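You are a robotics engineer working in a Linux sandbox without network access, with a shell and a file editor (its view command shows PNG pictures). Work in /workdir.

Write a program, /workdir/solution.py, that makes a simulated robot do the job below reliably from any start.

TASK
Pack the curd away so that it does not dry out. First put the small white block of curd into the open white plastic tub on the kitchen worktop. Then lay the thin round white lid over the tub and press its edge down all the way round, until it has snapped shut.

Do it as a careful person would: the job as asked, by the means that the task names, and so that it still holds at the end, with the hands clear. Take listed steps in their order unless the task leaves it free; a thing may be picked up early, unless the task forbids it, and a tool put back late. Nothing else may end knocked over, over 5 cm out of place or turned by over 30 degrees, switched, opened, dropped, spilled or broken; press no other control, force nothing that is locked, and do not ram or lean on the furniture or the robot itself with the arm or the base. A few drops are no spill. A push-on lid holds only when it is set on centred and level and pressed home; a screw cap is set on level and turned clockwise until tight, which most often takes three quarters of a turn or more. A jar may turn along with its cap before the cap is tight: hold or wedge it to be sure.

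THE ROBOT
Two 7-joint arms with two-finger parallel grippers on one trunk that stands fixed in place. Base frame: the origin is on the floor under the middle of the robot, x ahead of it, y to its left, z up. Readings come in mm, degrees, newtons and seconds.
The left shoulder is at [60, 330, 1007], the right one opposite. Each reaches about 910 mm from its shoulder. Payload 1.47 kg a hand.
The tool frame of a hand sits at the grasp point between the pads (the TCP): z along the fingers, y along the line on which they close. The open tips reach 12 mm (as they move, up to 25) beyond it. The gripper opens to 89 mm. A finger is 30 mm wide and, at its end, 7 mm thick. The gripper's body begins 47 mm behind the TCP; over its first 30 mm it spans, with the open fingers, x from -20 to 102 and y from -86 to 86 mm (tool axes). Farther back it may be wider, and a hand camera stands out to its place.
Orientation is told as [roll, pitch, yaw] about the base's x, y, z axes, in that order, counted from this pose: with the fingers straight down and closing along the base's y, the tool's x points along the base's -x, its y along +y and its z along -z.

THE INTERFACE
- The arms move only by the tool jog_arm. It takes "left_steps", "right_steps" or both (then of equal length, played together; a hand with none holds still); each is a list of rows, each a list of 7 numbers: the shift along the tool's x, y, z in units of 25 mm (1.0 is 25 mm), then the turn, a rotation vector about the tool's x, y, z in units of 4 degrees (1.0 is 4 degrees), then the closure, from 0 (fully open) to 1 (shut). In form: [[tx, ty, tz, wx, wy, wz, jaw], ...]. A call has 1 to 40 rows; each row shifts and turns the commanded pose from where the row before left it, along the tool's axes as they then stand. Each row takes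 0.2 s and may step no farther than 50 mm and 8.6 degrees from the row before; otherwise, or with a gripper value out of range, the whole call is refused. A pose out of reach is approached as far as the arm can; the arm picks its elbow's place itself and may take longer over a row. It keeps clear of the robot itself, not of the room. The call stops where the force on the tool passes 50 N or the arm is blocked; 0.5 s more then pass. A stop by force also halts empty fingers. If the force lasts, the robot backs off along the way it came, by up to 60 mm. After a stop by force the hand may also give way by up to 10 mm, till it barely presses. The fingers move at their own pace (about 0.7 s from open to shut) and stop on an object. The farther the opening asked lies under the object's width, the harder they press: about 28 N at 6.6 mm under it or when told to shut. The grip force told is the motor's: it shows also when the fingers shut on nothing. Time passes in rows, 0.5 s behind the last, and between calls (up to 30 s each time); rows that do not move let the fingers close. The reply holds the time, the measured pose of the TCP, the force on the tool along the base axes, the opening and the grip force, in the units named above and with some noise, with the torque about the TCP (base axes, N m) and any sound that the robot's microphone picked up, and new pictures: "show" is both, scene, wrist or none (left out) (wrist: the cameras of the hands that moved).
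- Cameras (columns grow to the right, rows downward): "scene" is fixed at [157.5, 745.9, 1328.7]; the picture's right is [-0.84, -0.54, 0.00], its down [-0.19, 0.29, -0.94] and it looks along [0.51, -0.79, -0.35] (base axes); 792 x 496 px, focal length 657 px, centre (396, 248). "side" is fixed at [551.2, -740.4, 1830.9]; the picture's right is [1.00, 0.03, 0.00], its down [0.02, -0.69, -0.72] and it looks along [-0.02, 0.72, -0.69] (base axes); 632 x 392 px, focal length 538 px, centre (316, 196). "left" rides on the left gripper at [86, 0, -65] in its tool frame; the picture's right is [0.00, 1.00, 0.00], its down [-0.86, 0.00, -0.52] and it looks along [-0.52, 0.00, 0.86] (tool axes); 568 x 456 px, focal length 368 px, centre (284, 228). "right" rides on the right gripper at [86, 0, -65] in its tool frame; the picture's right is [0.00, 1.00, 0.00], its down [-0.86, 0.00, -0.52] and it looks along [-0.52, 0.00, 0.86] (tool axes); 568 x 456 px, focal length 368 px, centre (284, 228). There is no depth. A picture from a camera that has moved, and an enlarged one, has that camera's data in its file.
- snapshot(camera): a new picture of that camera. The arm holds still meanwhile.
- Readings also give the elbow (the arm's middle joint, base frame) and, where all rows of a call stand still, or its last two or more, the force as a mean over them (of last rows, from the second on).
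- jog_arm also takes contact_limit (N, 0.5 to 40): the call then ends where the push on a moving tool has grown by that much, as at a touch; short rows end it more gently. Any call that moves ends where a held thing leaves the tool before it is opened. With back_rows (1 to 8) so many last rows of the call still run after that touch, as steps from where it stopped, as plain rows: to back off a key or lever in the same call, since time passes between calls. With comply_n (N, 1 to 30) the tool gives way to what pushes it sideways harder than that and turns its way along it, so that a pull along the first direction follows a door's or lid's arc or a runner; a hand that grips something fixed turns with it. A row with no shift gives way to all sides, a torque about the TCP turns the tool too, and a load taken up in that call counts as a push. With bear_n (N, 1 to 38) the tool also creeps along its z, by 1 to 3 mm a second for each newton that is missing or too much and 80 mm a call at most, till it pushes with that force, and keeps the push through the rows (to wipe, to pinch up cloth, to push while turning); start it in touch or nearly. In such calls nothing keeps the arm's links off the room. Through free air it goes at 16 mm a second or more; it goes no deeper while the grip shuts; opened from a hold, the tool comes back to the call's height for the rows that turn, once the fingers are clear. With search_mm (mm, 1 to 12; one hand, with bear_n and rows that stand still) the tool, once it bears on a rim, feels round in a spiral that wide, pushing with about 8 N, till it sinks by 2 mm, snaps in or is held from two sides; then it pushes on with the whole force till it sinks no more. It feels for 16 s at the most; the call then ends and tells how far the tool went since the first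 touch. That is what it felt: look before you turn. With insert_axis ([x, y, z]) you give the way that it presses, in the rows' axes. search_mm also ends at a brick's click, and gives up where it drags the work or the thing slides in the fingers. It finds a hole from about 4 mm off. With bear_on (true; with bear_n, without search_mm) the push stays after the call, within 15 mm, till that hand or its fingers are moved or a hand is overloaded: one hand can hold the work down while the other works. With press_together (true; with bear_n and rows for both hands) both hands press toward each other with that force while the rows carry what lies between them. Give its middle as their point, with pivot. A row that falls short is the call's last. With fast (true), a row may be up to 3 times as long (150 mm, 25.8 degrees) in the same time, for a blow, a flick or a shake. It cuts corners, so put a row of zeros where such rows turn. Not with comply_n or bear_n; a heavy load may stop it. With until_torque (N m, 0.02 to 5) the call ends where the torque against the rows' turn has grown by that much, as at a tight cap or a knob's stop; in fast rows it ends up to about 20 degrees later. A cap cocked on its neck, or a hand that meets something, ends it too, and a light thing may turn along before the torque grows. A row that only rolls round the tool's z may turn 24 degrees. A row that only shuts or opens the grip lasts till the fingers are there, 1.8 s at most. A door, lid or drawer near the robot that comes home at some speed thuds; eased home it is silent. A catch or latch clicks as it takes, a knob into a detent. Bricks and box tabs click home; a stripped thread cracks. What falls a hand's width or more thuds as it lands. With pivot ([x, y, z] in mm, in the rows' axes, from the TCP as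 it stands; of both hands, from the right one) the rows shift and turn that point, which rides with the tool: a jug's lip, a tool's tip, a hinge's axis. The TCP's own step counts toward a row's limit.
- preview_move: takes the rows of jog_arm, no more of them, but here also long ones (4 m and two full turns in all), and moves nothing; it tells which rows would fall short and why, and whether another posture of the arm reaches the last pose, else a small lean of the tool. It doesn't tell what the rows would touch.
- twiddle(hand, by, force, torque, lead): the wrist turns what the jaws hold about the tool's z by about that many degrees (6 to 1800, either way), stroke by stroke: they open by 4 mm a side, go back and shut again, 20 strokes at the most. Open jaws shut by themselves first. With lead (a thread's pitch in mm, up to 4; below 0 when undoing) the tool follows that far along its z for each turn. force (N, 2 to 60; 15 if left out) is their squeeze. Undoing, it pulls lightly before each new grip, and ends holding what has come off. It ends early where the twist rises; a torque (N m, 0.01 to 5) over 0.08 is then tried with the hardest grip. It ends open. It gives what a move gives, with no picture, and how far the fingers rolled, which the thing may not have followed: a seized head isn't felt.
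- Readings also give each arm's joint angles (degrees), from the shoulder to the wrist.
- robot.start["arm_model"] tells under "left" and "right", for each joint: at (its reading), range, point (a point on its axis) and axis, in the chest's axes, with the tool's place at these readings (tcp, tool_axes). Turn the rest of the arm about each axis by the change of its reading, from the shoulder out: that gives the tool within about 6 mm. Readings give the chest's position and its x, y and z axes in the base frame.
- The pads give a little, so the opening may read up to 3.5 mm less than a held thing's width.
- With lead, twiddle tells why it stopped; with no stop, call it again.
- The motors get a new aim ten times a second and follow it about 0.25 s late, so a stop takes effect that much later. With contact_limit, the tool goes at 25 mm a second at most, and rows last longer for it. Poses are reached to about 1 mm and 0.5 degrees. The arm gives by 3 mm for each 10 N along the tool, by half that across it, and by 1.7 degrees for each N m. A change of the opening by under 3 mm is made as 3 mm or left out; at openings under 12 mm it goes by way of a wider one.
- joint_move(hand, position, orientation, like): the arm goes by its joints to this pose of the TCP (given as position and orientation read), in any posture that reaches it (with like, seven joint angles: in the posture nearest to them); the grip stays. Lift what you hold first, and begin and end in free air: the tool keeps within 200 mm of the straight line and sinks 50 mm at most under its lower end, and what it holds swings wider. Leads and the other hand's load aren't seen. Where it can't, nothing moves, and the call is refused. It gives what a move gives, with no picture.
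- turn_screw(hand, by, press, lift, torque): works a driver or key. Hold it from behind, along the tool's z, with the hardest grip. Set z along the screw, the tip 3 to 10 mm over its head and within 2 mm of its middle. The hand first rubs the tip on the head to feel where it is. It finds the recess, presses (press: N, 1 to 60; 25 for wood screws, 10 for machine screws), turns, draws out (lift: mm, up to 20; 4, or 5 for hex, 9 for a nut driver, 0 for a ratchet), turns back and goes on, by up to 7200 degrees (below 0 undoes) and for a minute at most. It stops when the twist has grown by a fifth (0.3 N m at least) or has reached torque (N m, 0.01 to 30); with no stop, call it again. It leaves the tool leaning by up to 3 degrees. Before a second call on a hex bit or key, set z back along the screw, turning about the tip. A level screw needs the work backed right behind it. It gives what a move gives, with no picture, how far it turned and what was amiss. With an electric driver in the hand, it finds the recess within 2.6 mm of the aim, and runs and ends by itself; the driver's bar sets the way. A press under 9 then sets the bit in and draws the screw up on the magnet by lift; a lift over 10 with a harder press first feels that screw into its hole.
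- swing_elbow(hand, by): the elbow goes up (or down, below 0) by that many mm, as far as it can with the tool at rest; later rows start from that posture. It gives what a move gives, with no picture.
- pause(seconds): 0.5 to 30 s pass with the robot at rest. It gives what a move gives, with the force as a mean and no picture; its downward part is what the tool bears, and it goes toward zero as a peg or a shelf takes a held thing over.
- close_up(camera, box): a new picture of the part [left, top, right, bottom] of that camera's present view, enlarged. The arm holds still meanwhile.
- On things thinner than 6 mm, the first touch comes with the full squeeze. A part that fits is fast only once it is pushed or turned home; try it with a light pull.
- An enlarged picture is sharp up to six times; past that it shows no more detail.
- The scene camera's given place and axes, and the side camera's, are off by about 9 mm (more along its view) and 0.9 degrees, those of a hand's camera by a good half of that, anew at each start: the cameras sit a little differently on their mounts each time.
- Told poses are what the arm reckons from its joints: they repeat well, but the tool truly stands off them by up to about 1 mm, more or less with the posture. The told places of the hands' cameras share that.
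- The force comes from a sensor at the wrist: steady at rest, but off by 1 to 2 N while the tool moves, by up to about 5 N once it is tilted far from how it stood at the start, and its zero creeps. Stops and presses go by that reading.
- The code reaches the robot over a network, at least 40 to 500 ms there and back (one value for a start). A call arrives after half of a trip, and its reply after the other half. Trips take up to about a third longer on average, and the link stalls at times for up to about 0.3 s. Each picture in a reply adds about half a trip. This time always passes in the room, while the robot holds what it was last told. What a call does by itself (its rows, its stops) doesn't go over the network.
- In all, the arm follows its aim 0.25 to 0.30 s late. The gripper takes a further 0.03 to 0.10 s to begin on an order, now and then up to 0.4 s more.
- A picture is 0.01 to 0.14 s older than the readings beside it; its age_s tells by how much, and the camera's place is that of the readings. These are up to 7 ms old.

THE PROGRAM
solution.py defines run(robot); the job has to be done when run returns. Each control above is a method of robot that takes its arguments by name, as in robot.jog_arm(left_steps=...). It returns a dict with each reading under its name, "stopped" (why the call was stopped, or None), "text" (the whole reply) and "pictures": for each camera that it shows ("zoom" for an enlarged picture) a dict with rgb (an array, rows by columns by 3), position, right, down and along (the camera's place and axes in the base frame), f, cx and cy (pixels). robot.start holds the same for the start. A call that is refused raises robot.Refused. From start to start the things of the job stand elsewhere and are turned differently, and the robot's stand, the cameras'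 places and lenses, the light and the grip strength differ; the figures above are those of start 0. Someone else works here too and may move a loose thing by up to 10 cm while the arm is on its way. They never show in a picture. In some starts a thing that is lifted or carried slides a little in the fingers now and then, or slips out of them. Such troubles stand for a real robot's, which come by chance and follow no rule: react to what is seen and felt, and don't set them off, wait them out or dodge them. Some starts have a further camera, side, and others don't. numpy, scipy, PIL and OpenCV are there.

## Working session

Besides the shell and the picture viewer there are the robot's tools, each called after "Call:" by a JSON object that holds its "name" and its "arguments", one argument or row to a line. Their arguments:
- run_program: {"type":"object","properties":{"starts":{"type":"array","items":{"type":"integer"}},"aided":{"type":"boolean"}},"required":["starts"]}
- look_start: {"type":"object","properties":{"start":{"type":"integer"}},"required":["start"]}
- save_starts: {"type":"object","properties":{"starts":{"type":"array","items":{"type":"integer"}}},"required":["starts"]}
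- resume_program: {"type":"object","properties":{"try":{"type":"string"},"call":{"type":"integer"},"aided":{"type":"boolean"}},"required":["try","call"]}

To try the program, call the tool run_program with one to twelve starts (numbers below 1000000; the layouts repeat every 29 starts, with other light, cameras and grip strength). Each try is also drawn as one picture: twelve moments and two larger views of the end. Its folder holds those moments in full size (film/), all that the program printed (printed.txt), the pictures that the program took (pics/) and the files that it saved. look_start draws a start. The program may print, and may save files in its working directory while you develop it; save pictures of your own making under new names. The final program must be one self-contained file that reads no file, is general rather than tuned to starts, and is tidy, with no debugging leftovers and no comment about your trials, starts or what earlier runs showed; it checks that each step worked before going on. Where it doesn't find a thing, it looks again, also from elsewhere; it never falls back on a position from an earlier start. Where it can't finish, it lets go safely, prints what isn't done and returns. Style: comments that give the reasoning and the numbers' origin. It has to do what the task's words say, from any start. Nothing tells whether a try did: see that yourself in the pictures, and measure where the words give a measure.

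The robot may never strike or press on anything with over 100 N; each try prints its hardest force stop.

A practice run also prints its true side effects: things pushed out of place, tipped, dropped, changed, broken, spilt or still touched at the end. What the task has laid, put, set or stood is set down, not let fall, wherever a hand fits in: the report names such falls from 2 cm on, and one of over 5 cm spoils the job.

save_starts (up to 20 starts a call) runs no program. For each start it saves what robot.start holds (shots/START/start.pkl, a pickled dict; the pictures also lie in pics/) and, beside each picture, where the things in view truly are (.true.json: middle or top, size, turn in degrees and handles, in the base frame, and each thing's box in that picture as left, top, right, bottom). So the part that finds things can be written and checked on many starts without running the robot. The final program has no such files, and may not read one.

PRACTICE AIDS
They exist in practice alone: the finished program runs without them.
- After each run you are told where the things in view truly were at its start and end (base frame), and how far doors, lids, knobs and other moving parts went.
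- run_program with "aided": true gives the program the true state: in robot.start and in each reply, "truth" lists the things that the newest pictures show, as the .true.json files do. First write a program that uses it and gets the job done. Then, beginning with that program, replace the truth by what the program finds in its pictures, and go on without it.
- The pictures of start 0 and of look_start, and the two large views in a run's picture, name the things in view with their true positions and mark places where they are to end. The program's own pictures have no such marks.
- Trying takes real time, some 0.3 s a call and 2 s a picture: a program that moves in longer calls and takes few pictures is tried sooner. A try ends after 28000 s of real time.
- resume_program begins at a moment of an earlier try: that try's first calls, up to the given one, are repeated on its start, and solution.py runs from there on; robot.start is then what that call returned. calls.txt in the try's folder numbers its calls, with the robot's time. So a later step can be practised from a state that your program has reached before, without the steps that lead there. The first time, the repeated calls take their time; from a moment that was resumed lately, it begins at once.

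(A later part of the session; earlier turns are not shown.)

```bash
cd /workdir/dev && cat p1_base.py p2_robot.py
```

```text
"""Put the curd into the tub, lay the lid on and press it shut.

Plan
  1. Look down on the worktop, find the furniture, tub, lid and curd, and correct the mounts
     of the two hand cameras from several views of a circle of known size.
  2. Take the curd gently by its top and lower it as far into the tub as the hand fits.
  3. The lid is wider than the jaws: draw it over the worktop's edge, pinch it by its faces,
     hook its far edge over the tub's rim and draw the fingers out.
  4. Press across the lid until it snaps, then press its edge down all the way round.
Each step is checked by camera or touch and repeated from a fresh look if it failed.

Units are mm, degrees and newtons, in the base frame unless the tool frame is named.
"""
import functools
import itertools

import cv2
import numpy as np
from scipy.optimize import least_squares
from scipy.spatial.transform import Rotation

# Measured sizes of the things.
TOP = 830.0                       # height of the worktop
RIM = TOP + 122.0                 # height of the tub's rim
TUB_FLOOR = TOP + 4.0
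TUB_R, TUB_FOOT_R = 67.0, 60.5    # outer radius at the rim and at the foot
LID_R, LID_H = 71.0, 9.7
LID_SEATED = RIM + 5.0            # the lid's top when its skirt hangs round the rim
CURD_W, CURD_H = 53.5, 40.0       # a lumpy block, 55 by 52 in plan
CURD_R = 33.0                     # to its corners

OVERLAP = 30.0                    # the fingertips reach this far down the curd, well past its bulge
CURD_GIVE = 2.0                   # it gives by this many mm for each newton of grip
BITE = 10.0                       # how far they reach in over the lid's edge
LAID = RIM + 25.0                 # height of the pinch when laying: the lower finger, up to 15 mm thick, clears the rim
DIP = 9.0                         # from that height, this slope puts the lid's far edge down on the rim
OVERSHOOT = 6.0                   # it is lowered this far beyond the middle, so that the far skirt drops outside the rim
TWIST = 14.0                      # a lid that binds is turned this far either way
CARRY = RIM + 35.0                # height of the underside of what is carried over the tub

OPEN = 89.0                       # widest opening of the jaws
CAMERA = np.array([86.0, 0.0, -65.0])              # a hand's camera in the tool frame
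CAMERA_TILT = 31.2                                 # it looks this far from the tool's z, toward the fingers
WRIST = 270.0                                      # from the TCP back to the wrist
STRETCHED = 22.0                                   # the elbow's reading when the arm is nearly straight
DOWN = np.diag([-1.0, 1.0, -1.0])                  # the tool's axes at orientation [0, 0, 0]
UP = np.array([0.0, 0.0, 1.0])
SIDE = {"left": 1, "right": -1}
OTHER = {"left": "right", "right": "left"}


class Failed(Exception):
    """A step could not be done; the message says why."""


class OutOfReach(Failed):
    """A camera cannot be brought to a place."""


# ---------------------------------------------------------------- geometry

def at(xy, z):
    return np.array([xy[0], xy[1], z], float)


def bearing(degrees):
    """Level unit vector(s) at this angle from the base's x."""
    a = np.radians(degrees)
    return np.stack([np.cos(a), np.sin(a), np.zeros_like(a)], -1)


def turn(vector):
    return Rotation.from_rotvec(vector, degrees=True).as_matrix()


def turn_between(a, b):
    """Rotation vector, in a's axes, that takes the axes a to the axes b."""
    return Rotation.from_matrix(a.T @ b).as_rotvec(degrees=True)


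def distance(a, b):
    """Distance in plan."""
    return float(np.hypot(a[0] - b[0], a[1] - b[1]))


def downward(yaw, lean=0.0, sideways=0.0):
    """Fingers down and the camera on the side opposite to the bearing `yaw`.

    `lean` swings the fingertips toward that bearing and keeps the closing line level;
    `sideways` swings them along the closing line.
    """
    return turn(UP * yaw) @ turn([sideways, 0, 0]) @ turn([0, -lean, 0]) @ DOWN


def level(heading, dip=0.0):
    """Fingers pointing along `heading`, `dip` below level, one over the other; camera on the left."""
    z = bearing(heading) * np.cos(np.radians(dip)) - UP * np.sin(np.radians(dip))
    x = bearing(heading + 90.0)
    return np.column_stack([x, np.cross(z, x), z])


def tip_reach(width):
    """How far the fingertips stand beyond the TCP. They swing on 55 mm links: 12 open, 25 nearly shut."""
    return np.sqrt(55.0 ** 2 - (width / 2 - 9.0) ** 2) - 30.0


PINCHED = np.array([0.0, 0.0, tip_reach(LID_H) - BITE + LID_R])    # the held lid's middle in the tool frame


def fingertip(axes, width):
    """From the TCP to the middle of the fingertips' lowest edge (a finger is 30 mm wide)."""
    return axes @ [-15.0 * np.clip(axes[2, 0] / 0.05, -1, 1), 0.0, tip_reach(width)]


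@functools.lru_cache(maxsize=64)
def hand_balls(width):
    """The hand as balls (x, y, z, radius) in the tool frame, measured from pictures of it."""
    tip, half = tip_reach(width), width / 2
    knuckle = np.array([48.0 + 0.37 * width, -46.0 - 0.0021 * width ** 2])
    root = np.array([half + 10, tip - 45])
    balls = []
    for s in (-1, 1):
        for x in (-11, 0, 11):
            balls += [(x, s * (half + 4), tip - 4, 4), (x, s * (half + 6), tip - 16, 6),
                      (x, s * (half + 6), tip - 30, 6)]
        balls += [(0, s * y, z, 7) for y, z in np.linspace(root, knuckle, 6)]
        balls += [(0, s * y, z, 8) for y, z in np.linspace(knuckle, (50, -80), 3)]
        balls += [(x, s * y, -57, 10) for x in (-13, 13) for y in (0, 21, 42)]
        balls += [(0, s * 22, -82, 30), (0, s * 17, -118, 35)]
        balls += [(-45, s * 8, z, 14) for z in (-91, -111)]           # box opposite the camera
    balls += [(0, 0, -155, 40), (0, 0, -195, 42)]                     # flange and wrist
    balls += [(45, 0, -113, 7), (58, 0, -104, 7), (71, 0, -96, 7)]    # the camera's strut
    balls += [(92, 0, -74, 22), (100, 0, -84, 20)]                    # the camera
    return np.array(balls, float)


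def lid_balls(centre):
    """The lid between level fingers as balls in the tool frame, thick enough to cover its sag."""
    ring = (LID_R - 8) * bearing(np.arange(0, 360, 20.0))[:, [0, 2, 1]]
    return np.column_stack([centre + np.vstack([ring, ring / 2]), np.full(36, 8.0)])


def placed(balls, position, axes):
    return np.column_stack([balls[:, :3] @ axes.T + position, balls[:, 3]])


class Arm:
    """Kinematics of one arm, from the model in robot.start."""

    def __init__(self, start, hand):
        model = start["arm_model"][hand]
        chest, origin = np.array(start["chest axes"]).T, np.array(start["chest position"])
        self.zero = np.array(model["at"])
        self.low, self.high = np.array(model["range"]).T
        self.points = np.array(model["point"]) @ chest.T + origin
        self.axes = np.array(model["axis"]) @ chest.T
        self.axes /= np.linalg.norm(self.axes, axis=1)[:, None]
        self.tcp = chest @ model["tcp"] + origin
        self.tool = chest @ np.array(model["tool_axes"]).T

    def forward(self, joints):
        """The TCP, the tool's axes, and each joint's point and axis."""
        rotation, shift, points, axes = np.eye(3), np.zeros(3), [], []
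        for step, point, axis in zip(turn(self.axes * (joints - self.zero)[:, None]),
                                     self.points, self.axes):
            points.append(rotation @ point + shift)
            axes.append(rotation @ axis)
            shift = shift + rotation @ (point - step @ point)
            rotation = rotation @ step
        return rotation @ self.tcp + shift, rotation @ self.tool, np.array(points), np.array(axes)

    def solve(self, position, axes, seed, relax=0):
        """Joint angles near `seed` for a pose, or None.

        For the first `relax` rounds the spare freedom lifts the elbow and keeps off the joints' ends.
        """
        joints, low, high = np.array(seed, float), self.low + 6, self.high - 6
        for k in range(relax + 25):
            tcp, tool, points, joint_axes = self.forward(joints)
            error = np.r_[(position - tcp) / 300, np.radians(tool @ turn_between(tool, axes))]
            if k >= relax and np.abs(error).max() < 0.002:
                return joints
            jacobian = np.vstack([np.cross(joint_axes, tcp - points).T / 300, joint_axes.T])
            wish = np.zeros(7)
            if k < relax:
                wish[:3] = 0.3 * np.cross(joint_axes[:3], points[3] - points[:3])[:, 2] / 300
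                wish += 0.02 * (np.maximum(low + 15 - joints, 0) - np.maximum(joints - high + 15, 0))
            for _ in range(2):    # a joint that would pass its end is left out on the second go
                inverse = jacobian.T @ np.linalg.inv(jacobian @ jacobian.T + 1e-3 * np.eye(6))
                step = np.degrees(inverse @ (error - jacobian @ wish) + wish)
                stuck = ((joints <= low) & (step < 0)) | ((joints >= high) & (step > 0))
                if not stuck.any():
                    break
                jacobian[:, stuck], wish[stuck] = 0, 0
            joints = np.clip(joints + step * min(1, 20 / (np.abs(step).max() + 1e-9)), low, high)
        return None

    def postures(self, position, axes):
        """Elbow-up postures for a pose: the wrist unflipped for a downward hand, flipped for a level one."""
        reach = position - self.points[0]
        if np.linalg.norm(position - WRIST * axes[:, 2] - self.points[1]) > 800:    # far out of reach
            return []
        swing = np.degrees(np.arctan2(reach[1], reach[0])) * np.sign(self.axes[0, 2])
        flat = axes[2, 2] > -0.35
        found = []
        for twist, bend in [(-140, 70), (140, 70)] if flat else [(0, 70)]:
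            seed = np.array([swing, 25, 0, 120 if flat else 95, twist, bend, 0], float)
            _, tool, _, joint_axes = self.forward(seed)
            roll = turn_between(tool, axes)[2] * np.sign(joint_axes[6] @ tool[:, 2])
            for last in [roll] if abs(roll) < 130 else [roll, -roll]:
                seed[6] = np.clip(last, -160, 160)
                joints = self.solve(position, axes, seed, relax=20)
                if joints is not None and joints[3] > STRETCHED + 6:
                    found.append(joints)
        return found

    def balls(self, joints):
        """Elbow, forearm and wrist as balls; the radii take in the motors' housings."""
        _, _, points, axes = self.forward(joints)
        elbow, wrist = points[3], points[5]
        kink = wrist - axes[4] * ((wrist - elbow) @ axes[4]) * 0.75
        head = points[6] + axes[6] * ((wrist - points[6]) @ axes[6])
        return np.array([[*elbow, 75], [*wrist, 68], [*head, 55]]
                        + [[*p, 55] for p in np.linspace(kink, wrist, 5)[:-1]])


class Room:
    """What the hands must keep clear of. The robot stands square to the worktop.

    Three landmarks are found in the pictures: the worktop's front edge, the seam between its
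    two slabs (the wire rack is fixed to the right one) and the side of the wooden crate (the
    stereo stands behind it). The furniture is measured from them.
    """

    def __init__(self, edge, crate, seam=None):
        self.edge, self.crate = edge, crate
        self.stereo = crate - 240                               # the stereo's right side
        self.end = -415.0 if seam is None else seam - 615       # the worktop's right end
        self.tub = None
        e, s, far = edge, self.stereo, 2000
        rack = far if seam is None else seam - 113
        self.worktop = np.array([[e - 1, far, -far, far, 0, TOP]], float)
        self.furniture = np.array([
            [e + 262, far, s - 3, far, TOP, 1168],                      # stereo
            [e + 245, far, s + 12, far, 865, 965],                      # its cassette flaps
            [e + 235, far, s + 20, far, 995, 1045],                     # its knobs
            [e + 320, far, s, far, 1168, 1340],                         # what stands on it
            [e + 290, far, -far, rack, TOP, 1350],                      # wire rack
            [e + 250, far, -far, far, 1340, far],                       # wall cupboards
            [e - 17, e + 237, crate, far, TOP, 945],                    # crate
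            [e - 17, e + 27, crate, crate + 40, TOP, 1002],             # its corner posts
            [e + 195, e + 237, crate, crate + 40, TOP, 1002],
            [e - 17, e + 237, crate + 380, crate + 420, TOP, 1002],
            [e - 40, far, -far, self.end - 30, 0, 1000],                # side table with baskets
            [-200, 135, -430, 430, 0, 742],                             # the robot's own stand
        ], float)

    def clearance(self, balls, tub=True, worktop=True):
        """Smallest gap between the balls and the room."""
        boxes = np.vstack([self.furniture, self.worktop]) if worktop else self.furniture
        p, r = balls[:, None, :3], balls[:, 3]
        out = np.maximum(np.maximum(boxes[:, 0::2] - p, p - boxes[:, 1::2]), 0)
        gap = (np.linalg.norm(out, axis=2).min(1) - r).min()
        if tub and self.tub is not None:
            wall = np.interp(balls[:, 2], [TOP, RIM], [TUB_FOOT_R, TUB_R]) + 1
            radial = np.maximum(np.hypot(*(balls[:, :2] - self.tub).T) - wall, 0)
            gap = min(gap, (np.hypot(radial, np.maximum(balls[:, 2] - LID_SEATED, 0)) - r).min())
        return float(gap)


def wall_gap(balls):
    """Smallest gap between the balls and the wall of the open tub, with its axis at x = y = 0."""
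    heights = np.minimum(balls[:, 2], RIM)
    wall = np.interp(heights, [TOP, RIM], [TUB_FOOT_R, TUB_R]) - 1.5
    return float((np.hypot(np.hypot(*balls[:, :2].T) - wall, balls[:, 2] - heights) - balls[:, 3]).min())


# ---------------------------------------------------------------- moving

class Hands:
    """The robot's controls as moves to poses, with the latest readings."""

    def __init__(self, robot):
        self.robot = robot
        self.state = dict(robot.start)
        self.arms = {hand: Arm(robot.start, hand) for hand in SIDE}
        self.asked = {hand: OPEN for hand in SIDE}                # the opening last asked for
        self.load = {hand: np.zeros((0, 4)) for hand in SIDE}     # what it holds, as balls in the tool frame
        self.mount = {hand: np.zeros(6) for hand in SIDE}         # correction of its camera
        self.room = Room(edge=500.0, crate=200.0)                 # on the safe side, until it is seen
        self.snapped = False                                      # the lid has been heard to snap
        self.knocked = False                                      # the robot may have moved the tub since the last look

    def call(self, control, **arguments):
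        reply = getattr(self.robot, control)(**arguments)
        self.state.update(reply)
        self.snapped |= any(line.startswith("heard") and "snap" in line
                            for line in reply["text"].splitlines())
        return reply

    def pose(self, hand):
        angles = self.state[hand + "_orientation"]
        return (np.array(self.state[hand + "_position"], float),
                Rotation.from_euler("xyz", angles, degrees=True).as_matrix() @ DOWN)

    def joints(self, hand):
        return np.array(self.state[hand + "_joint angles"], float)

    def width(self, hand):
        return self.state[hand + "_gripper_width"]

    def squeeze(self, hand):
        return self.state[hand + "_finger_force"]

    def holds(self, hand):
        """True while what the hand took is still between its fingers."""
        return len(self.load[hand]) > 0 and self.squeeze(hand) > 1.0 and self.width(hand) > 5.0

    def shape(self, hand):
        balls = hand_balls(self.width(hand))
        return np.vstack([balls, self.load[hand]]) if self.holds(hand) else balls

    def closure(self, hand):
        return float(np.clip(1 - self.asked[hand] / OPEN, 0, 1))

    def grip(self, hand, width):
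        if abs(width - self.asked[hand]) > 1:
            self.asked[hand] = width
            self.call("jog_arm", **{hand + "_steps": [[0.0] * 6 + [self.closure(hand)]] * 3})

    def line(self, hand, position, axes=None, step=25.0, **options):
        """Straight to a pose, `step` mm a row. True if the move was stopped on the way."""
        for _ in range(4):
            start, now = self.pose(hand)
            spin = np.zeros(3) if axes is None else turn_between(now, axes)
            count = int(np.clip(np.ceil(max(np.linalg.norm(position - start) / step,
                                            np.linalg.norm(spin) / 6.0)), 1, 39))
            rows = []
            for _ in range(count):
                shift = now.T @ (position - start) / count
                rows.append([*map(float, shift / 25), *map(float, spin / count / 4), self.closure(hand)])
                now = now @ turn(spin / count)
            rows.append([0.0] * 6 + [self.closure(hand)])
            stopped = self.call("jog_arm", **{hand + "_steps": rows}, **options)["stopped"]
            if not self.load_shifted(hand, stopped):
                return bool(stopped)
        return True

    def load_shifted(self, hand, stopped):
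        """True if a move was stopped only because the load shifted between the pads, so that it may go on."""
        if "left the tool" not in str(stopped):
            return False
        self.call("pause", seconds=0.5)
        if not self.holds(hand):
            self.knocked = True
            raise Failed(f"what the {hand} hand held slipped out")
        return True

    def move(self, hand, position, axes=None, step=25.0, within=3.0):
        """A straight move through free air, which has to arrive."""
        for _ in range(3):
            if self.line(hand, position, axes, step):
                break
            if np.linalg.norm(self.pose(hand)[0] - position) < within:
                return
        raise Failed(f"the {hand} hand did not get where it was sent")

    def shift(self, hand, by, step=15.0, **options):
        return self.line(hand, self.pose(hand)[0] + by, step=step, **options)

    def gap(self, hand, joints, shape=None, **what):
        """Smallest gap between the room and the arm with its hand, in this posture."""
        arm = self.arms[hand]
        shape = self.shape(hand) if shape is None else shape
        return min(self.room.clearance(placed(shape, *arm.forward(joints)[:2]), **what),
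                   self.room.clearance(arm.balls(joints)))

    def posture(self, hand, position, axes, margin=20.0, shape=None):
        """The posture with the highest elbow that keeps `margin` from the room, or None."""
        arm = self.arms[hand]
        shape = self.shape(hand) if shape is None else shape
        if self.room.clearance(placed(shape, position, axes)) <= margin:
            return None
        free = [q for q in arm.postures(position, axes) if self.gap(hand, q, shape) > margin]
        return max(free, key=lambda q: arm.forward(q)[2][3, 2], default=None)

    def sweep(self, hand, joints, positions, shape=None, axes=None, **what):
        """Smallest gap while the tool goes from this posture straight through the positions; -1 if it cannot.

        On the first leg it turns to `axes`, if they are given.
        """
        arm = self.arms[hand]
        start, now = arm.forward(joints)[:2]
        spin, least = np.zeros(3) if axes is None else turn_between(now, axes), np.inf
        for end in positions:
            count = int(max(np.linalg.norm(end - start) / 20, np.linalg.norm(spin) / 10)) + 1
            for position in np.linspace(start, end, count + 1)[1:]:
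                now = now @ turn(spin / count)
                joints = arm.solve(position, now, joints)
                if joints is None or joints[3] < STRETCHED:
                    return -1.0
                least = min(least, self.gap(hand, joints, shape, **what))
            start, spin = end, np.zeros(3)
        return least

    def transfer(self, hand, joints):
        """To a posture in free air, by the joints; by way of a higher or nearer place if need be."""
        arm = self.arms[hand]
        if np.abs(joints - self.joints(hand)).max() < 1:
            return

        def detours(q):
            position, axes = arm.forward(q)[:2]
            for x, z in ((self.room.edge + 130, 1070), (self.room.edge - 60, 1130)):
                aside = arm.solve(np.array([min(position[0], x), position[1], max(position[2], z)]), axes, q)
                if aside is not None:
                    yield [aside]

        def free(a, b):
            least = min(20.0, self.gap(hand, a) - 2, self.gap(hand, b) - 2)
            return all(self.gap(hand, q) > least for q in np.linspace(a, b, 25))

        ways = itertools.product([[], *detours(self.joints(hand))], [[], *detours(joints)])
        for route in sorted((first + last + [joints] for first, last in ways), key=len):
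            if not all(map(free, [self.joints(hand)] + route, route)):
                continue
            try:
                for q in route:
                    position, axes = arm.forward(q)[:2]
                    angles = Rotation.from_matrix(axes @ DOWN).as_euler("xyz", degrees=True)
                    stopped = self.call("joint_move", hand=hand, position=position.tolist(),
                                        orientation=angles.tolist(), like=q.tolist())["stopped"]
                    if self.load_shifted(hand, stopped):
                        return self.transfer(hand, joints)
                    if stopped:
                        raise Failed(f"the {hand} arm was stopped on its way")
                return
            except self.robot.Refused:
                continue
        raise Failed(f"no free way for the {hand} arm")

    def back_off(self, hand):
        """Into free air after a step went wrong: straight up over the tub, elsewhere back along the fingers."""
        position, axes = self.pose(hand)
        if position[2] < RIM + 50 and position[0] > self.room.edge - 70:
            in_tub = self.room.tub is not None and distance(position, self.room.tub) < 45 and axes[2, 2] < -0.5
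            if in_tub or self.holds(hand) and position[2] > RIM:
                self.shift(hand, (RIM + (85 if in_tub else 50) - position[2]) * UP)
            elif not self.holds(hand) or axes[2, 2] < -0.5:
                self.shift(hand, -70 * axes[:, 2])

    def park(self, hand):
        """Out of the other hand's way, beside the robot and short of the worktop."""
        position = np.array([400.0, 450.0 * SIDE[hand], 1190.0])
        if np.linalg.norm(self.pose(hand)[0] - position) > 20:
            self.transfer(hand, self.arms[hand].postures(position, downward(180, -20))[0])

    def picture(self, hand):
        return View(self.call("snapshot", camera=hand)["pictures"][hand], self.mount[hand], self.shape(hand))

    def azimuth(self, hand, point):
        reach = point[:2] - self.arms[hand].points[1, :2]
        return float(np.degrees(np.arctan2(reach[1], reach[0])))

    def look(self, hand, point, height=280.0, swing=0.0, slant=0.0, around=0.0):
        """A picture of `point` from `height` above it.

        The camera leans back by `slant`, or as much more as the room and the reach demand;
        `swing` turns the hand about the line of sight, `around` takes it round the point.
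        """
        shape = self.shape(hand) if self.holds(hand) else hand_balls(OPEN)
        for more, higher in itertools.product((0, 8, 16, 24, 32, 40), (0, 70)):
            for toward in (self.azimuth(hand, point) + around, 0.0):
                tip = turn(-(slant + more) * bearing(toward + 90))
                axes = tip @ downward(180 + toward + swing, -CAMERA_TILT)
                joints = self.posture(hand, point + (height + higher) * tip @ UP - axes @ CAMERA, axes, 20.0, shape)
                if joints is not None:
                    self.transfer(hand, joints)
                    if not self.holds(hand):    # open fingers leave the middle of the picture free
                        self.grip(hand, OPEN)
                    return self.picture(hand)
        raise OutOfReach(f"the {hand} camera cannot be brought over {np.round(point[:2])}")
```

```bash
cd /workdir/dev && sed -n 1,420p p5_job.py
```

```text
# ---------------------------------------------------------------- the job

class Job(Hands):
    """The steps of the job, with what is known about the things."""

    def __init__(self, robot):
        super().__init__(robot)
        self.lid = self.curd = None    # where they last lay on the worktop
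        self.taken_at = {}             # the pose in which a hand took what it holds, and the lift from there
        self.astray = np.zeros(2)      # how far the robot has moved the tub from its place
        self.doubted = {}              # where a close look last failed to show a thing
        self.unpressed = [-30, 0, 30, 210, 180, 150]    # the sides of the lid whose edge is still to be pressed

    # ---- finding things

    def survey(self):
        """Find the furniture and the things, and correct the cameras' mounts."""
        views = {}
        for hand in ("right", "left"):    # high over the worktop's front, the camera straight down
            position = np.array([590.0, 190.0 * SIDE[hand], 1130.0])
            self.transfer(hand, self.arms[hand].postures(position, downward(180, -CAMERA_TILT))[0])
            views[hand] = self.picture(hand)
        self.map_room(views)
        middle = np.array([self.room.edge + 150, 0.0])
        tub, lid = (max((find_ring(view, radius, z, middle, 450) for view in views.values()),
                        key=lambda ring: ring.share) for radius, z in ((TUB_R, RIM), (LID_R, TOP + LID_H)))
        self.room.tub = tub.centre if tub.share > 0.33 else None    # first guesses: each gets a closer look
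        self.lid = lid.centre if lid.share > 0.33 else None
        curd = find_curd(views["left"], self.room, self.lid)
        self.curd = None if curd is None else curd[0]
        self.calibrate("right", self.locate_lid, LID_R, TOP + LID_H)
        self.calibrate("left", self.locate_tub, TUB_R, RIM)
        self.map_room({hand: view.remounted(self.mount[hand]) for hand, view in views.items()})
        return True

    def map_room(self, views):
        edges = [find_edge(view, 545.0, 120.0, view.position[1] + np.arange(-200, 200, 4.0))
                 for view in views.values()]
        edges = [edge for edge in edges if edge is not None]
        if not edges:
            raise Failed("the worktop's edge is not to be seen")
        edge, tub = float(np.mean(edges)), self.room.tub
        crate = find_crate(views["left"], edge)
        self.room = Room(edge, crate, find_seam(views.values(), edge, crate))
        self.room.tub = tub

    def calibrate(self, hand, locate, radius, z):
        """Fit the camera's mount to four views of one circle; again if the thing moved between them."""
        for _ in range(3):
            rings = [locate(hand)]
            centre = at(rings[0].centre, z)
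            for swing, slant in ((-50, 8), (50, 8), (0, 22)):
                rings.append(find_ring(self.look(hand, centre, 280.0, swing, slant), radius, z, centre, 25))
            if min(ring.share for ring in rings) > 0.6:
                mount, misfit = fit_mount(rings)
                if misfit < 0.9:
                    self.mount[hand] = mount
                    return
        raise Failed(f"the {hand} camera's views do not agree")

    def locate(self, hand, what, last, z, find):
        """Look at a thing where it last was, else search the worktop; ends with the camera over it.

        `find(view)` gives the thing's place and a description of it, or None.
        """
        if not self.holds(OTHER[hand]):
            self.park(OTHER[hand])
        room = self.room
        ys = np.arange(room.end + 160, room.crate, 170.0)[::-SIDE[hand]]
        places = [((room.edge + x, y), 380.0 - (z - TOP) / 2) for x in (140, 260) for y in ys]
        if last is not None:
            places = [(last, 280.0), (last, 380.0)] + places
        for place, height in places:
            try:
                for _ in range(3):
                    found = find(self.look(hand, at(place, z), height))
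                    if found is None:
                        break
                    if distance(found[0], place) < 30 and height == 280.0:
                        return found[1]
                    place, height = found[0], 280.0
            except OutOfReach:
                continue
        raise Failed(f"the {what} is not to be found")

    def locate_tub(self, hand="left"):
        """The rim of the open tub."""
        def find(view):
            ring = find_ring(view, TUB_R, RIM, view.on_plane(view.centre, RIM), 260)
            if ring.share > 0.3 and is_covered(view, ring.centre):    # that is the lid, held up
                ring = find_ring(view, TUB_R, RIM, ring.centre, 260, beyond=40)
            return (ring.centre, ring) if ring.share > 0.55 and not is_covered(view, ring.centre) else None
        ring = self.locate(hand, "tub", self.room.tub, RIM, find)
        if self.knocked:    # otherwise someone else has moved it, and it may stay there
            self.astray += ring.centre - self.room.tub
        self.room.tub, self.knocked = ring.centre, False
        return ring

    def locate_lid(self, hand="right"):
        """The lid on the worktop."""
        def find(view):
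            ring = find_ring(view, LID_R, TOP + LID_H, view.on_plane(view.centre, TOP), 260)
            return (ring.centre, ring) if ring.share > 0.55 else None
        ring = self.locate(hand, "lid", self.lid, TOP + LID_H, find)
        self.lid = ring.centre
        return ring

    def locate_curd(self, hand):
        """Notes the curd's place and gives its turn and outline."""
        def find(view):
            found = find_curd(view, self.room, self.lid)
            return None if found is None else (found[0], found)
        self.curd, yaw, _, outline = self.locate(hand, "curd", self.curd, TOP + CURD_H / 2, find)
        return yaw, outline

    def confirm(self, what, place, seen):
        """Fail if a close look does not show a thing, unless the look from above has found it there once more."""
        if not seen and (what not in self.doubted or distance(self.doubted[what], place) > 5):
            self.doubted[what] = place
            raise Failed(f"the {what} is no longer where it was")

    def lid_on_tub(self):
        """The lid's middle if it lies on the tub, else None. The tub is then found by its foot, from aslant."""
        self.park("right")
        place = self.room.tub
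        for _ in range(3):
            lid = find_ring(self.look("left", at(place, RIM)), LID_R, LID_SEATED, place, 130)
            log('on tub', lid.centre - self.room.tub, lid.share, lid.scale, is_covered(lid.view, lid.centre))
            if lid.share < 0.5 or not is_covered(lid.view, lid.centre):
                return None
            if distance(lid.centre, place) < 15:
                break
            place = lid.centre
        for around in (0, -55, 45):    # the white foot does not show against the worktop's white front
            view = self.look("left", at(lid.centre, RIM - 40), 300.0, slant=36, around=around)
            foot = find_ring(view, TUB_FOOT_R, TOP, lid.centre, 60)
            log('foot', foot.centre, foot.share, 'lid', lid.centre)
            if foot.share > 0.22:
                self.room.tub = foot.centre
                break
        else:
            self.room.tub = lid.centre
        return lid.centre

    # ---- the curd

    def space(self, place):
        """How much room the curd would have round it at this place on the worktop."""
        gap = self.room.clearance(np.array([[*place[:2], TOP + CURD_H / 2, CURD_R]]), worktop=False)
        gap = min(gap, place[0] - self.room.edge - 25)
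        return gap if self.lid is None else min(gap, distance(place, self.lid) - LID_R - CURD_R)

    def plan_grasp(self, hand, yaw):
        """Opening, posture before the grasp, grasp pose and the two legs of the lift; None if no grasp fits.

        Best is an upright hand square to the curd's faces with room all round; in a corner the
        hand may lean, stand a little askew or off the middle, and open less.
        """
        options = [(0.5 * abs(lean) + abs(sideways) + 0.4 * abs(askew) + 1.5 * abs(aside) - spare,
                    yaw + 90 * quarter + askew, lean, sideways, aside, CURD_W + 0.45 * abs(askew) + 2 * spare)
                   for lean, sideways, quarter, askew, aside, spare in itertools.product(
                       range(-48, 49, 8), (0, -10, 10), range(4), range(-36, 37, 12), (0, -10, 10), (14, 9))]
        out = max(30 * bearing(np.arange(0, 360, 30.0)), key=lambda shift: self.space(self.curd + shift[:2]))
        best, shut = None, hand_balls(44)
        for cost, heading, lean, sideways, aside, opening in sorted(options):
            if best is not None and cost - 15 > best[0]:
                break
            axes, opening = downward(heading, lean, sideways), min(opening, OPEN)
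            grasp = (at(self.curd, TOP + CURD_H / 2) + aside * bearing(heading)
                     - axes[:, 2] * (tip_reach(46) + CURD_H / 2 - OVERLAP))
            balls = placed(shut, grasp, axes)
            grasp += max(TOP + 4 - (balls[:, 2] - balls[:, 3]).min(), 0) * axes[:, 2] / axes[2, 2]
            shape = hand_balls(opening)
            gap = self.room.clearance(placed(shape, grasp, axes), worktop=False)
            if gap < 3 or best is not None and cost - min(gap, 15) > best[0]:
                continue
            before = self.posture(hand, grasp - 70 * axes[:, 2], axes, 4.0, shape)
            gap = -1 if before is None else self.sweep(hand, before, [grasp], shape, worktop=False)
            start = None if gap < 3 else self.arms[hand].solve(grasp, axes, before)
            if start is None:
                continue
            shape = np.vstack([shut, self.holding_curd(grasp, axes)])
            for free, back in itertools.product((0, 1), (0, 50)):    # out of a corner first, if need be, then up
                lift = [grasp + free * out + 15 * UP, grasp + free * out + [-back, 0, CARRY - TOP]]
                least = min(gap, self.sweep(hand, start, lift, shape, worktop=False))
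                # Well in from the worktop's edge, a curd that slips does not fall to the floor.
                risk = 0.1 * max(self.room.edge + 70 - lift[1][0], 0)
                total = cost - min(least, 15) + free + back / 50 + risk + self.strain(hand, start)
                if least > 3 and (best is None or total < best[0]):
                    best = total, opening, before, grasp, axes, lift
        return None if best is None else best[1:]

    def holding_curd(self, position, axes):
        """The curd as balls in the frame of a tool that has this pose."""
        centre = axes.T @ (at(self.curd, TOP + CURD_H / 2) - position)
        across = np.cross(axes.T @ UP, [0, 1, 0])
        return np.array([[*(centre + a * across + [0, b, 0]), CURD_H / 2] for a in (-8, 8) for b in (-8, 8)])

    def strain(self, hand, joints):
        """A cost for postures near a joint's end or at full stretch, where the arm would swing its elbow about."""
        arm = self.arms[hand]
        spare = min((joints - arm.low).min(), (arm.high - joints).min())
        return 0.5 * max(20 - spare, 0) + 0.3 * max(45 - joints[3], 0)

    def choose_grasp(self, yaw):
        """The hand and its plan: the left, or the right where only that one fits. None if neither does."""
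        plans = ((hand, self.plan_grasp(hand, yaw)) for hand in SIDE)
        return next((pair for pair in plans if pair[1] is not None), None)

    def slide_tub(self, by):
        """Draw the open tub along with the shut left fingers against the inside of its wall."""
        heading = np.degrees(np.arctan2(by[1], by[0]))
        spot = at(self.room.tub, RIM - 25) + 30 * bearing(heading)
        pull = at(by, 0) + 23 * bearing(heading)    # a finger's flat meets the wall 53 mm from the axis
        joints, axes = self.upright("left", spot, 0.0, heading + np.array([90, 270, 45, 135, 225, 315]),
                                    [55 * UP, 0 * UP, pull, pull + 55 * UP])
        self.park("right")
        self.grip("left", 0.0)
        self.transfer("left", joints)
        self.knocked = True
        if not self.line("left", spot - fingertip(axes, 0.0), axes, step=4.0, contact_limit=2.0):
            self.shift("left", pull, step=4.0, contact_limit=5.0)
            self.shift("left", -10 * bearing(heading))
        self.shift("left", 60 * UP)

    def make_way(self, yaw):
        """Slide the tub aside, by as little as lets a hand reach the curd behind it."""
        room, tub = self.room, self.room.tub
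        things = [(self.curd, CURD_R)] + [(self.lid, LID_R)] * (self.lid is not None)

        def space(place):
            return min(room.clearance(np.array([[*place, RIM - 30, TUB_R]]), tub=False, worktop=False),
                       place[0] - room.edge - 45, *(distance(place, p) - r - TUB_FOOT_R for p, r in things))

        for length in (45, 90, 135):
            pulls = length * bearing(np.arange(0, 360, 20.0))[:, :2]
            pulls = [pull for pull in pulls
                     if min(space(tub + part * pull) for part in np.linspace(0, 1, 10)) > min(space(tub) - 2, 8)]
            for pull in sorted(pulls, key=lambda pull: -distance(tub + pull, self.curd))[:6]:
                room.tub = tub + 0.85 * pull
                fits = self.choose_grasp(yaw) is not None
                room.tub = tub
                if fits:
                    return self.slide_tub(pull)
        raise Failed("the curd lies where no hand fits")

    def squeeze_curd(self, hand, width):
        """Grip a curd of this width with 4 to 5 N: it weighs 1.3 N and dents from 7 N on.

        Small steps in touch make the force leap, so each try is one move from clear of it.
        """
        asked = width - 3.0 - 4.5 * CURD_GIVE    # the first 3 mm are the outline's lumps
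        while asked > 26:
            self.grip(hand, asked + 17)
            self.grip(hand, asked)
            force = np.mean([self.call("pause", seconds=0.5)[hand + "_finger_force"] for _ in range(3)])
            log('squeeze', width, asked, force)
            if force > 3.4:
                return
            asked -= CURD_GIVE * min(4.6 - force, 3.0)
        raise Failed("the fingers closed on nothing")

    def take_curd(self, hand, plan, yaw, outline):
        opening, before, grasp, axes, lift = plan
        self.park(OTHER[hand])
        self.grip(hand, opening)
        self.transfer(hand, before)
        self.move(hand, grasp - 48 * axes[:, 2], axes)
        self.confirm("curd", self.curd, curd_is_at(self.picture(hand), self.curd, yaw))    # from just above it
        if self.line(hand, grasp, axes, step=3.0, contact_limit=3.0):
            raise Failed("the fingers met something beside the curd")
        self.squeeze_curd(hand, np.ptp(outline @ axes[:2, 1]))
        self.load[hand], self.taken_at[hand] = self.holding_curd(*self.pose(hand)), (grasp, axes, lift)
        self.move(hand, lift[0], step=5.0)
        self.move(hand, lift[1], step=15.0)

    def plan_drop(self, hand):
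        """Posture over the tub and pose inside it, for the least fall with the curd about level."""
        now = self.pose(hand)[1]
        held_yaw = np.degrees(np.arctan2(-now[0, 1], now[1, 1]))
        held_lean = np.degrees(np.arcsin(now[:, 2] @ bearing(held_yaw)))
        curd = self.load[hand]
        shape = np.vstack([hand_balls(self.width(hand) + 9), curd])
        options = []
        for lean, aside in itertools.product(range(-32, 33, 4), (-16, -8, 0, 8, 16)):
            axes = downward(0, lean)
            balls = placed(curd, 0, axes)
            position = at([aside, 0] - balls[:, :2].mean(0), RIM + 60)
            while wall_gap(placed(shape, position - UP, axes)) > 2 and position[2] > TOP + 40:
                position -= UP
            fall = position[2] + (balls[:, 2] - balls[:, 3]).min() - TUB_FLOOR
            for change in range(-180, 180, 20):
                cost = fall + 0.3 * abs(lean - held_lean) + 0.02 * abs(change) + 0.05 * abs(aside)
                options.append((cost, fall, held_yaw + change, lean, position))
        best = None
        for cost, fall, yaw, lean, position in sorted(options, key=lambda option: option[0]):
            if best is not None and cost > best[0] or fall > 75:
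                continue
            axes, inside = downward(yaw, lean), at(self.room.tub, 0) + turn(UP * yaw) @ position
            over = self.posture(hand, inside + (CARRY - TUB_FLOOR - fall) * UP, axes, 8.0, shape)
            if over is not None and self.sweep(hand, over, [inside], shape, tub=False) > 6:
                cost += self.strain(hand, over)
                if best is None or cost < best[0]:
                    best = cost, over, inside, axes
        if best is None:
            raise Failed("the tub stands where the hand does not fit")
        return best[1:]

    def lower_curd(self, hand):
        over, inside, axes = self.plan_drop(hand)
        above = self.arms[hand].forward(over)[0]
        if self.sweep(hand, self.joints(hand), [above, inside], axes=axes, tub=False) > 6:
            self.move(hand, above, axes, step=15.0)    # slowly: a curd that slips should not be flung at the tub
        else:
            self.transfer(hand, over)
        height = above[2]
        # Look for the rim once with the curd just above it, and again before letting go.
        for z, step in ((height - 22, 10.0), (inside[2] + 35, 5.0)):
            if self.line(hand, at(inside, z), axes, step, contact_limit=3.0):
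                raise Failed("the curd met something or slipped on its way into the tub")
            ring = find_ring(self.picture(hand), TUB_R, RIM, self.room.tub, 20)
            log('rim', ring.centre - self.room.tub, ring.share, ring.scale)
            self.confirm("tub", self.room.tub, ring.share > 0.25 and distance(ring.centre, self.room.tub) < 10)
        self.line(hand, inside, axes, step=4.0, contact_limit=3.0)
        # The hand is too wide to reach the floor: opened step by step, it lets the curd slide down the pads.
        width = self.width(hand)
        for wider in (2.0, 5.5, 9.0):
            self.grip(hand, width + wider)
        self.load[hand] = np.zeros((0, 4))
        self.move(hand, at(inside, height), step=15.0)

    def pack_curd(self):
        """One try at the first step. True once the curd is seen in the tub and the tub stands in its place."""
        hand = next((hand for hand in SIDE if self.holds(hand)), None)
        ring = self.locate_tub(hand or "left")
        log('relief', floor_relief(ring.view, ring.centre), is_covered(ring.view, ring.centre), self.astray)
        if hand is not None:
            self.lower_curd(hand)
        elif self.taken_at and floor_relief(ring.view, ring.centre) > 0.02:
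            if np.linalg.norm(self.astray) < 22:
                return True
            self.slide_tub(-self.astray)
        else:
            yaw, outline = self.locate_curd("left")
            choice = self.choose_grasp(yaw)
            if choice is None:
                self.make_way(yaw)
            else:
                self.take_curd(*choice, yaw, outline)
                self.lower_curd(choice[0])
        return False

    # ---- the lid

    def upright(self, hand, spot, width, yaws, way, twist=0.0):
        """Posture and axes that put the fingertips on `spot`, with the most room along `way` (shifts from there).

        Narrow fingers lean a little, so that they touch with one known edge; open ones may stand flat.
        """
        best = None
        shape = np.vstack([placed(hand_balls(width), 0, turn(UP * angle)) for angle in {-twist, 0.0, twist}])
        leans = (0,) * (width == OPEN) + (8, -8, 16, -16, 24, -24, 32, -32, 40, -40)
        for lean, yaw in itertools.product(leans, yaws):
            if best is not None and 0.5 * abs(lean) - 20 > best[0]:
                break
            axes = downward(yaw, lean)
            position = spot - fingertip(axes, width)
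            joints = self.posture(hand, position + way[0], axes, 4.0, shape)
            if joints is None:
                continue
            gap = self.sweep(hand, joints, [position + shift for shift in way[1:]], shape, worktop=False,
                             tub=spot[2] < RIM - 30)
            cost = 0.5 * abs(lean) - min(gap, 20) + self.strain(hand, joints)
            if gap > 3 and (best is None or cost < best[0]):
                best = cost, joints, axes
        if best is None:
            raise Failed(f"the {hand} hand does not fit at {np.round(spot[:2])}")
        return best[1:]

    def draw_lid_to_edge(self):
        """Slide the lid under two fingertips until about 40 mm of it stand over the worktop's edge."""
        room = self.room
        for _ in range(6):
            view = self.locate_lid("right").view
            edge = find_edge(view, room.edge, 25.0, self.lid[1] + np.r_[-150:-80:2.0, 80:150:2.0])
            self.edge_at_lid = room.edge if edge is None or abs(edge - room.edge) > 8 else edge
            apart = max(room.tub[1] - self.lid[1], 0)
            clear = distance(at((self.edge_at_lid + 35, self.lid[1]), 0), room.tub) > LID_R + TUB_R + 20
            if clear and self.lid[0] < self.edge_at_lid + 40:
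                return
            # Aimed 26 mm inside the edge, since the fingers slip a little on the lid; clear of the tub.
            goal = np.array([self.edge_at_lid + 26, self.lid[1]])
            while distance(goal, room.tub) < LID_R + TUB_R + 35:
                goal[1] -= 5
            least = min(distance(self.lid, room.tub) - 2, LID_R + TUB_R + 5)
            for swerve in (0, 15, 30, 45, 60, 75, 90):
                pull = turn(UP * swerve) @ at(goal - self.lid, 0)
                if min(distance(self.lid + part * pull[:2], room.tub) for part in np.linspace(0, 1, 12)) > least:
                    break
            spot = at(self.lid, TOP + LID_H)
            joints, axes = self.upright("right", spot, 40.0, range(0, 360, 30), [50 * UP, 0 * UP, pull, pull + 50 * UP])
            self.grip("right", 40.0)
            self.transfer("right", joints)
            touch = spot - fingertip(axes, 40.0)
            self.move("right", touch + 10 * UP, axes)
            self.line("right", touch - 8 * UP, axes, step=2.0, contact_limit=3.0)
            if abs(self.pose("right")[0][2] - touch[2]) < 5:    # else the fingers are not on the lid
                self.shift("right", pull, step=5.0, bear_n=5.0)
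            self.shift("right", 55 * UP)
        raise Failed("the lid does not come to the worktop's edge")

    def pinch_lid(self):
        """Take the overhanging part between level fingers and lift it."""
        best, shape = None, hand_balls(35.0)
        for heading in range(-40, 41, 5):
            axes = level(heading)
            pinch = at(self.lid, TOP + LID_H / 2) - axes @ PINCHED
            joints = self.posture("right", pinch - 50 * axes[:, 2], axes, 5.0, shape)
            if joints is None:
                continue
```

```bash
cd /workdir/dev && sed -n 421,1000p p5_job.py
```

```text
            below = shape[(shape @ np.r_[axes[2], 0]) < 0]
            gap = min(self.sweep("right", joints, [pinch, pinch + (CARRY - TOP) * UP], shape, worktop=False),
                      self.room.clearance(placed(below, pinch, axes)))
            cost = 0.2 * abs(heading) - min(gap, 15) + self.strain("right", joints)
            if gap > 3 and (best is None or cost < best[0]):
                best = cost, joints, pinch, axes
        if best is None:
            raise Failed("the lid lies where no pinch fits")
        _, joints, pinch, axes = best
        self.grip("right", 35.0)
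        self.transfer("right", joints)
        if self.line("right", pinch, axes, step=5.0, contact_limit=5.0):
            raise Failed("the fingers met something before the lid")
        self.move("right", pinch, axes, within=1.2)
        self.grip("right", 0.0)
        self.load["right"] = lid_balls(PINCHED)
        # On the way up it comes in over the worktop, where it would land if it slipped.
        inward = max((d for d in (0, 30, 60) if d == 0 or self.room.clearance(
            placed(self.shape("right"), pinch + d * axes[:, 2] + (RIM - TOP) * UP, axes)) > 15))
        lift = [pinch + 25 * UP, pinch + inward * axes[:, 2] + (CARRY - TOP) * UP]
        self.taken_at["right"] = pinch, axes, lift
        self.check_lid_held()
        self.move("right", lift[0], axes, step=6.0)
        self.move("right", lift[1], axes, step=15.0)

    def check_lid_held(self):
        if not 5 < self.width("right") < 14:
            raise Failed("the lid is not between the fingers")

    def watch_lid(self):
        """The held lid's middle in the tool frame, from the left camera, which also checks that the tub stayed."""
        self.check_lid_held()
        position, axes = self.pose("right")
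        view = self.picture("left")
        middle = position + axes @ PINCHED - 3 * UP    # it sags
        lid = find_ring(view, LID_R, middle[2] + LID_H / 2, middle, 50)
        tub = find_ring(view, TUB_R, RIM, self.room.tub, 120, beyond=25)
        log('watch', lid.centre - middle[:2], lid.share, lid.scale, 'tub', tub.centre - self.room.tub, tub.share)
        if lid.share < 0.5:
            raise Failed("the lid is not to be seen in the fingers")
        self.confirm("tub", self.room.tub, tub.share < 0.42 or distance(tub.centre, lid.centre) < 20)    # no rim beside the lid
        return axes.T @ (at(lid.centre, middle[2] + 3) - position)

    def lay_lid(self):
        """Hook the lid's far edge over the rim, let go and draw the fingers out."""
        hand = "right"
        heading = self.plan_laying()
        axes, ahead = level(heading), bearing(heading)
        beyond = at(self.room.tub, 0) + OVERSHOOT * ahead
        self.move(hand, at(beyond, CARRY + LID_H / 2) - axes @ PINCHED, axes, step=15.0)
        held = self.watch_lid()
        axes = level(heading, DIP)
        laid = at(beyond - axes @ held, LAID)
        self.move(hand, laid + 12 * UP, axes, step=6.0, within=1.5)
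        self.move(hand, laid, axes, step=3.0, within=1.5)
        self.watch_lid()
        # Drawn back against the rim, the far skirt centres the light tub under the lid.
        self.move(hand, laid - (OVERSHOOT + 3) * ahead, axes, step=2.0)
        self.grip(hand, 15.0)
        self.load[hand] = np.zeros((0, 4))
        self.shift(hand, -40 * ahead, step=10.0)
        self.shift(hand, -25 * ahead + 30 * UP)

    def plan_laying(self):
        """The heading from which the level hand best reaches the tub."""
        best, now = None, self.pose("right")[1]
        for heading in range(-40, 61, 5):
            axes = level(heading)
            over = at(self.room.tub, CARRY + LID_H / 2) - axes @ PINCHED
            way = [over, at(over, LAID), at(over, LAID) - 70 * axes[:, 2]]
            gap = self.sweep("right", self.joints("right"), way, axes=axes, tub=False)
            joints = self.arms["right"].solve(over, axes, self.joints("right")) if gap > 5 else None
            if joints is not None:
                cost = 0.1 * np.linalg.norm(turn_between(now, axes)) - min(gap, 25) + self.strain("right", joints)
                if best is None or cost < best[0]:
                    best = cost, heading
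        if best is None:
            raise Failed("the tub stands where the lid cannot be brought")
        return best[1]

    def touch_lid(self, offset, yaw, width, then=None, twist=0.0):
        """Feel the lid's height with the left fingertips, `offset` from the tub's axis toward `yaw`.

        `then` is what the hand does while it is down, turning by up to `twist`.
        """
        hand, room = "left", self.room
        spot = at(room.tub, LID_SEATED) + offset * bearing(yaw)
        yaws = (yaw, yaw + 180) if width == OPEN else self.azimuth(hand, spot) + np.array([180, 135, 225, 90, 270, 0])
        joints, axes = self.upright(hand, spot, width, yaws, [70 * UP, -8 * UP], twist)
        self.grip(hand, width)
        self.transfer(hand, joints)
        if self.snapped:    # each press shifts the light tub by a millimetre or so
            lid = find_ring(self.picture(hand), LID_R, LID_SEATED, room.tub, 20)
            log('hover', lid.centre - room.tub, lid.share, lid.scale, 'true', np.array(TRUTH['cream tub cap']['centre'][:2]) - room.tub if TRUTH else '')
            seen = lid.share > 0.4 and distance(lid.centre, room.tub) < 8
            self.confirm("lid", room.tub, seen)
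            if seen:
                spot, room.tub = spot + at(lid.centre - room.tub, 0), lid.centre
        touch = spot - fingertip(axes, width)
        self.move(hand, touch + 14 * UP, axes)
        if not self.line(hand, touch - 8 * UP, axes, step=1.0, contact_limit=2.0):
            raise Failed("the fingers did not meet the lid")
        height = self.pose(hand)[0][2] + fingertip(axes, width)[2]
        log('touch', offset, yaw, height)
        if then is not None:
            then()
        self.shift(hand, 45 * UP)
        return height

    def seat_lid(self, lid):
        """One try at making the lid's skirt drop all round the rim. True if it has.

        The skirt has under 1 mm of play. Any farther off, it hangs outside the rim on one side and
        lies on it, 5 mm higher, on the other. Held down lightly on the low side, drawn toward the
        middle and twisted to and fro, the lid catches the rim there and the rest falls into place.
        """
        off = lid - self.room.tub
        length = np.linalg.norm(off)
        if length < 4:    # too little for the camera to tell the side
            if self.touch_lid(0.0, 0.0, 20.0) < LID_SEATED + 2:
                return True
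            heights = [self.touch_lid(48.0, yaw, 20.0) for yaw in (0, 90, 180, 270)]
            off, length = np.array([heights[2] - heights[0], heights[3] - heights[1]]), 0.0
        low = np.degrees(np.arctan2(off[1], off[0]))
        pull = -min(1.5 * length + 6, 30) * bearing(low)    # the fingers slip by a third of the way or more

        def wiggle():
            axis, (position, axes) = at(self.room.tub, 0), self.pose("left")
            for part, angle in ((0.3, TWIST), (0.75, -TWIST), (1.0, 0.0)):
                spin = turn(UP * angle)
                goal = at(axis + spin @ (position - axis) + part * pull, self.pose("left")[0][2])
                self.line("left", goal, spin @ axes, step=0.7, bear_n=2.5)

        self.touch_lid(25.0, low, OPEN, wiggle, TWIST)
        return False

    def press(self, offset, yaw, force):
        """Press straight down with both open fingertips; gives the lid's height before it."""
        def bear_down():
            met = self.shift("left", -24 * UP, step=1.0, contact_limit=force)
            if not met and self.state["left_contact_force"][2] < force / 2:
                raise Failed("the lid gave way under the fingers")

        if bearing(yaw)[0] < 0:    # the push has to stay over the worktop
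            offset = min(offset, max(self.room.tub[0] - self.room.edge - 15, 0) / -bearing(yaw)[0])
        return self.touch_lid(offset, yaw, OPEN, bear_down)

    def press_shut(self):
        """Press across the lid, then two points of its edge at a time, all the way round."""
        for force in (26.0, 34.0):    # it snaps at about 20 N; a push on one side alone would only rock it
            if not self.snapped:
                self.press(0.0, self.azimuth("left", self.room.tub), force)
        if not self.snapped:
            raise Failed("the lid does not snap")
        # Fingers 89 mm apart and 40 mm from the middle stand on the lid's edge, over the tub's
        # rim, while their joint push stays within the tub's foot and cannot tip it.
        while self.unpressed:
            if self.press(40.0, self.unpressed[0], 26.0) > LID_SEATED + 2.5:
                raise Failed("the lid's edge stood up")
            self.unpressed.pop(0)

    def close_tub(self):
        """One try at the second step, from whatever state the lid is in. True once it is shut."""
        if self.holds("right"):
            self.draw_lid_aside()
            self.locate_tub()
            self.lay_lid()
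        lid = self.lid_on_tub()
        if lid is None:
            self.locate_tub()
            self.draw_lid_to_edge()
            self.locate_tub()
            self.pinch_lid()
            self.lay_lid()
            return False
        if not self.unpressed:
            return distance(lid, self.room.tub) < 5
        if self.snapped or self.seat_lid(lid):
            self.press_shut()
        return False

    def draw_lid_aside(self):
        """Take the held lid out of the camera's view of the tub, toward where it was picked up."""
        position, axes = self.pose("right")
        way = at(self.lid - (position + axes @ PINCHED)[:2], 0) + [60, 0, 0]
        self.move("right", position + way * min(1, 170 / np.linalg.norm(way)), step=15.0)

    # ---- the whole

    def until_done(self, step, tries):
        """Repeat a step, each time from a fresh look, until it says that it is done."""
        trouble = "it did not come right"
        for _ in range(tries):
            try:
                if step():
                    return
            except (Failed, self.robot.Refused) as failed:
                trouble = str(failed)
                print(f"Trying again: {trouble}.")
                log('FAILED', trouble)
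                for hand in SIDE:
                    self.back_off(hand)
        raise Failed(trouble)

    def put_back(self, hand):
        """Set what a hand still holds down where it was taken."""
        position, axes, lift = self.taken_at[hand]
        if self.pose(hand)[0][2] > RIM:
            over = self.posture(hand, lift[1], axes, 3.0)
            if over is None:
                raise Failed("there is no way back to where it lay")
            self.transfer(hand, over)
        if not self.line(hand, lift[0], axes, step=5.0, contact_limit=3.0):
            self.line(hand, position, axes, step=2.0, contact_limit=3.0)
        self.grip(hand, self.width(hand) + 20)
        self.shift(hand, -70 * axes[:, 2])

    def stand_clear(self):
        for hand in SIDE:
            try:
                if self.holds(hand):
                    self.put_back(hand)
                self.park(hand)
            except (Failed, self.robot.Refused) as failed:
                print(f"The {hand} hand stays where it is: {failed}.")


def run(robot):
    job = Job(robot)
    steps = [("find the things", job.survey, 3),
             ("put the curd into the tub", job.pack_curd, 12),
             ("lay the lid on and press it shut", job.close_tub, 18)]
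    try:
        while steps:
            job.until_done(*steps[0][1:])
            steps.pop(0)
        print("The curd is in the tub; the lid has snapped shut and is pressed down all the way round.")
    except (Failed, robot.Refused) as failed:
        print(f"Not done: {'; '.join(name for name, _, _ in steps)}. The last trouble: {failed}.")
    job.stand_clear()
```

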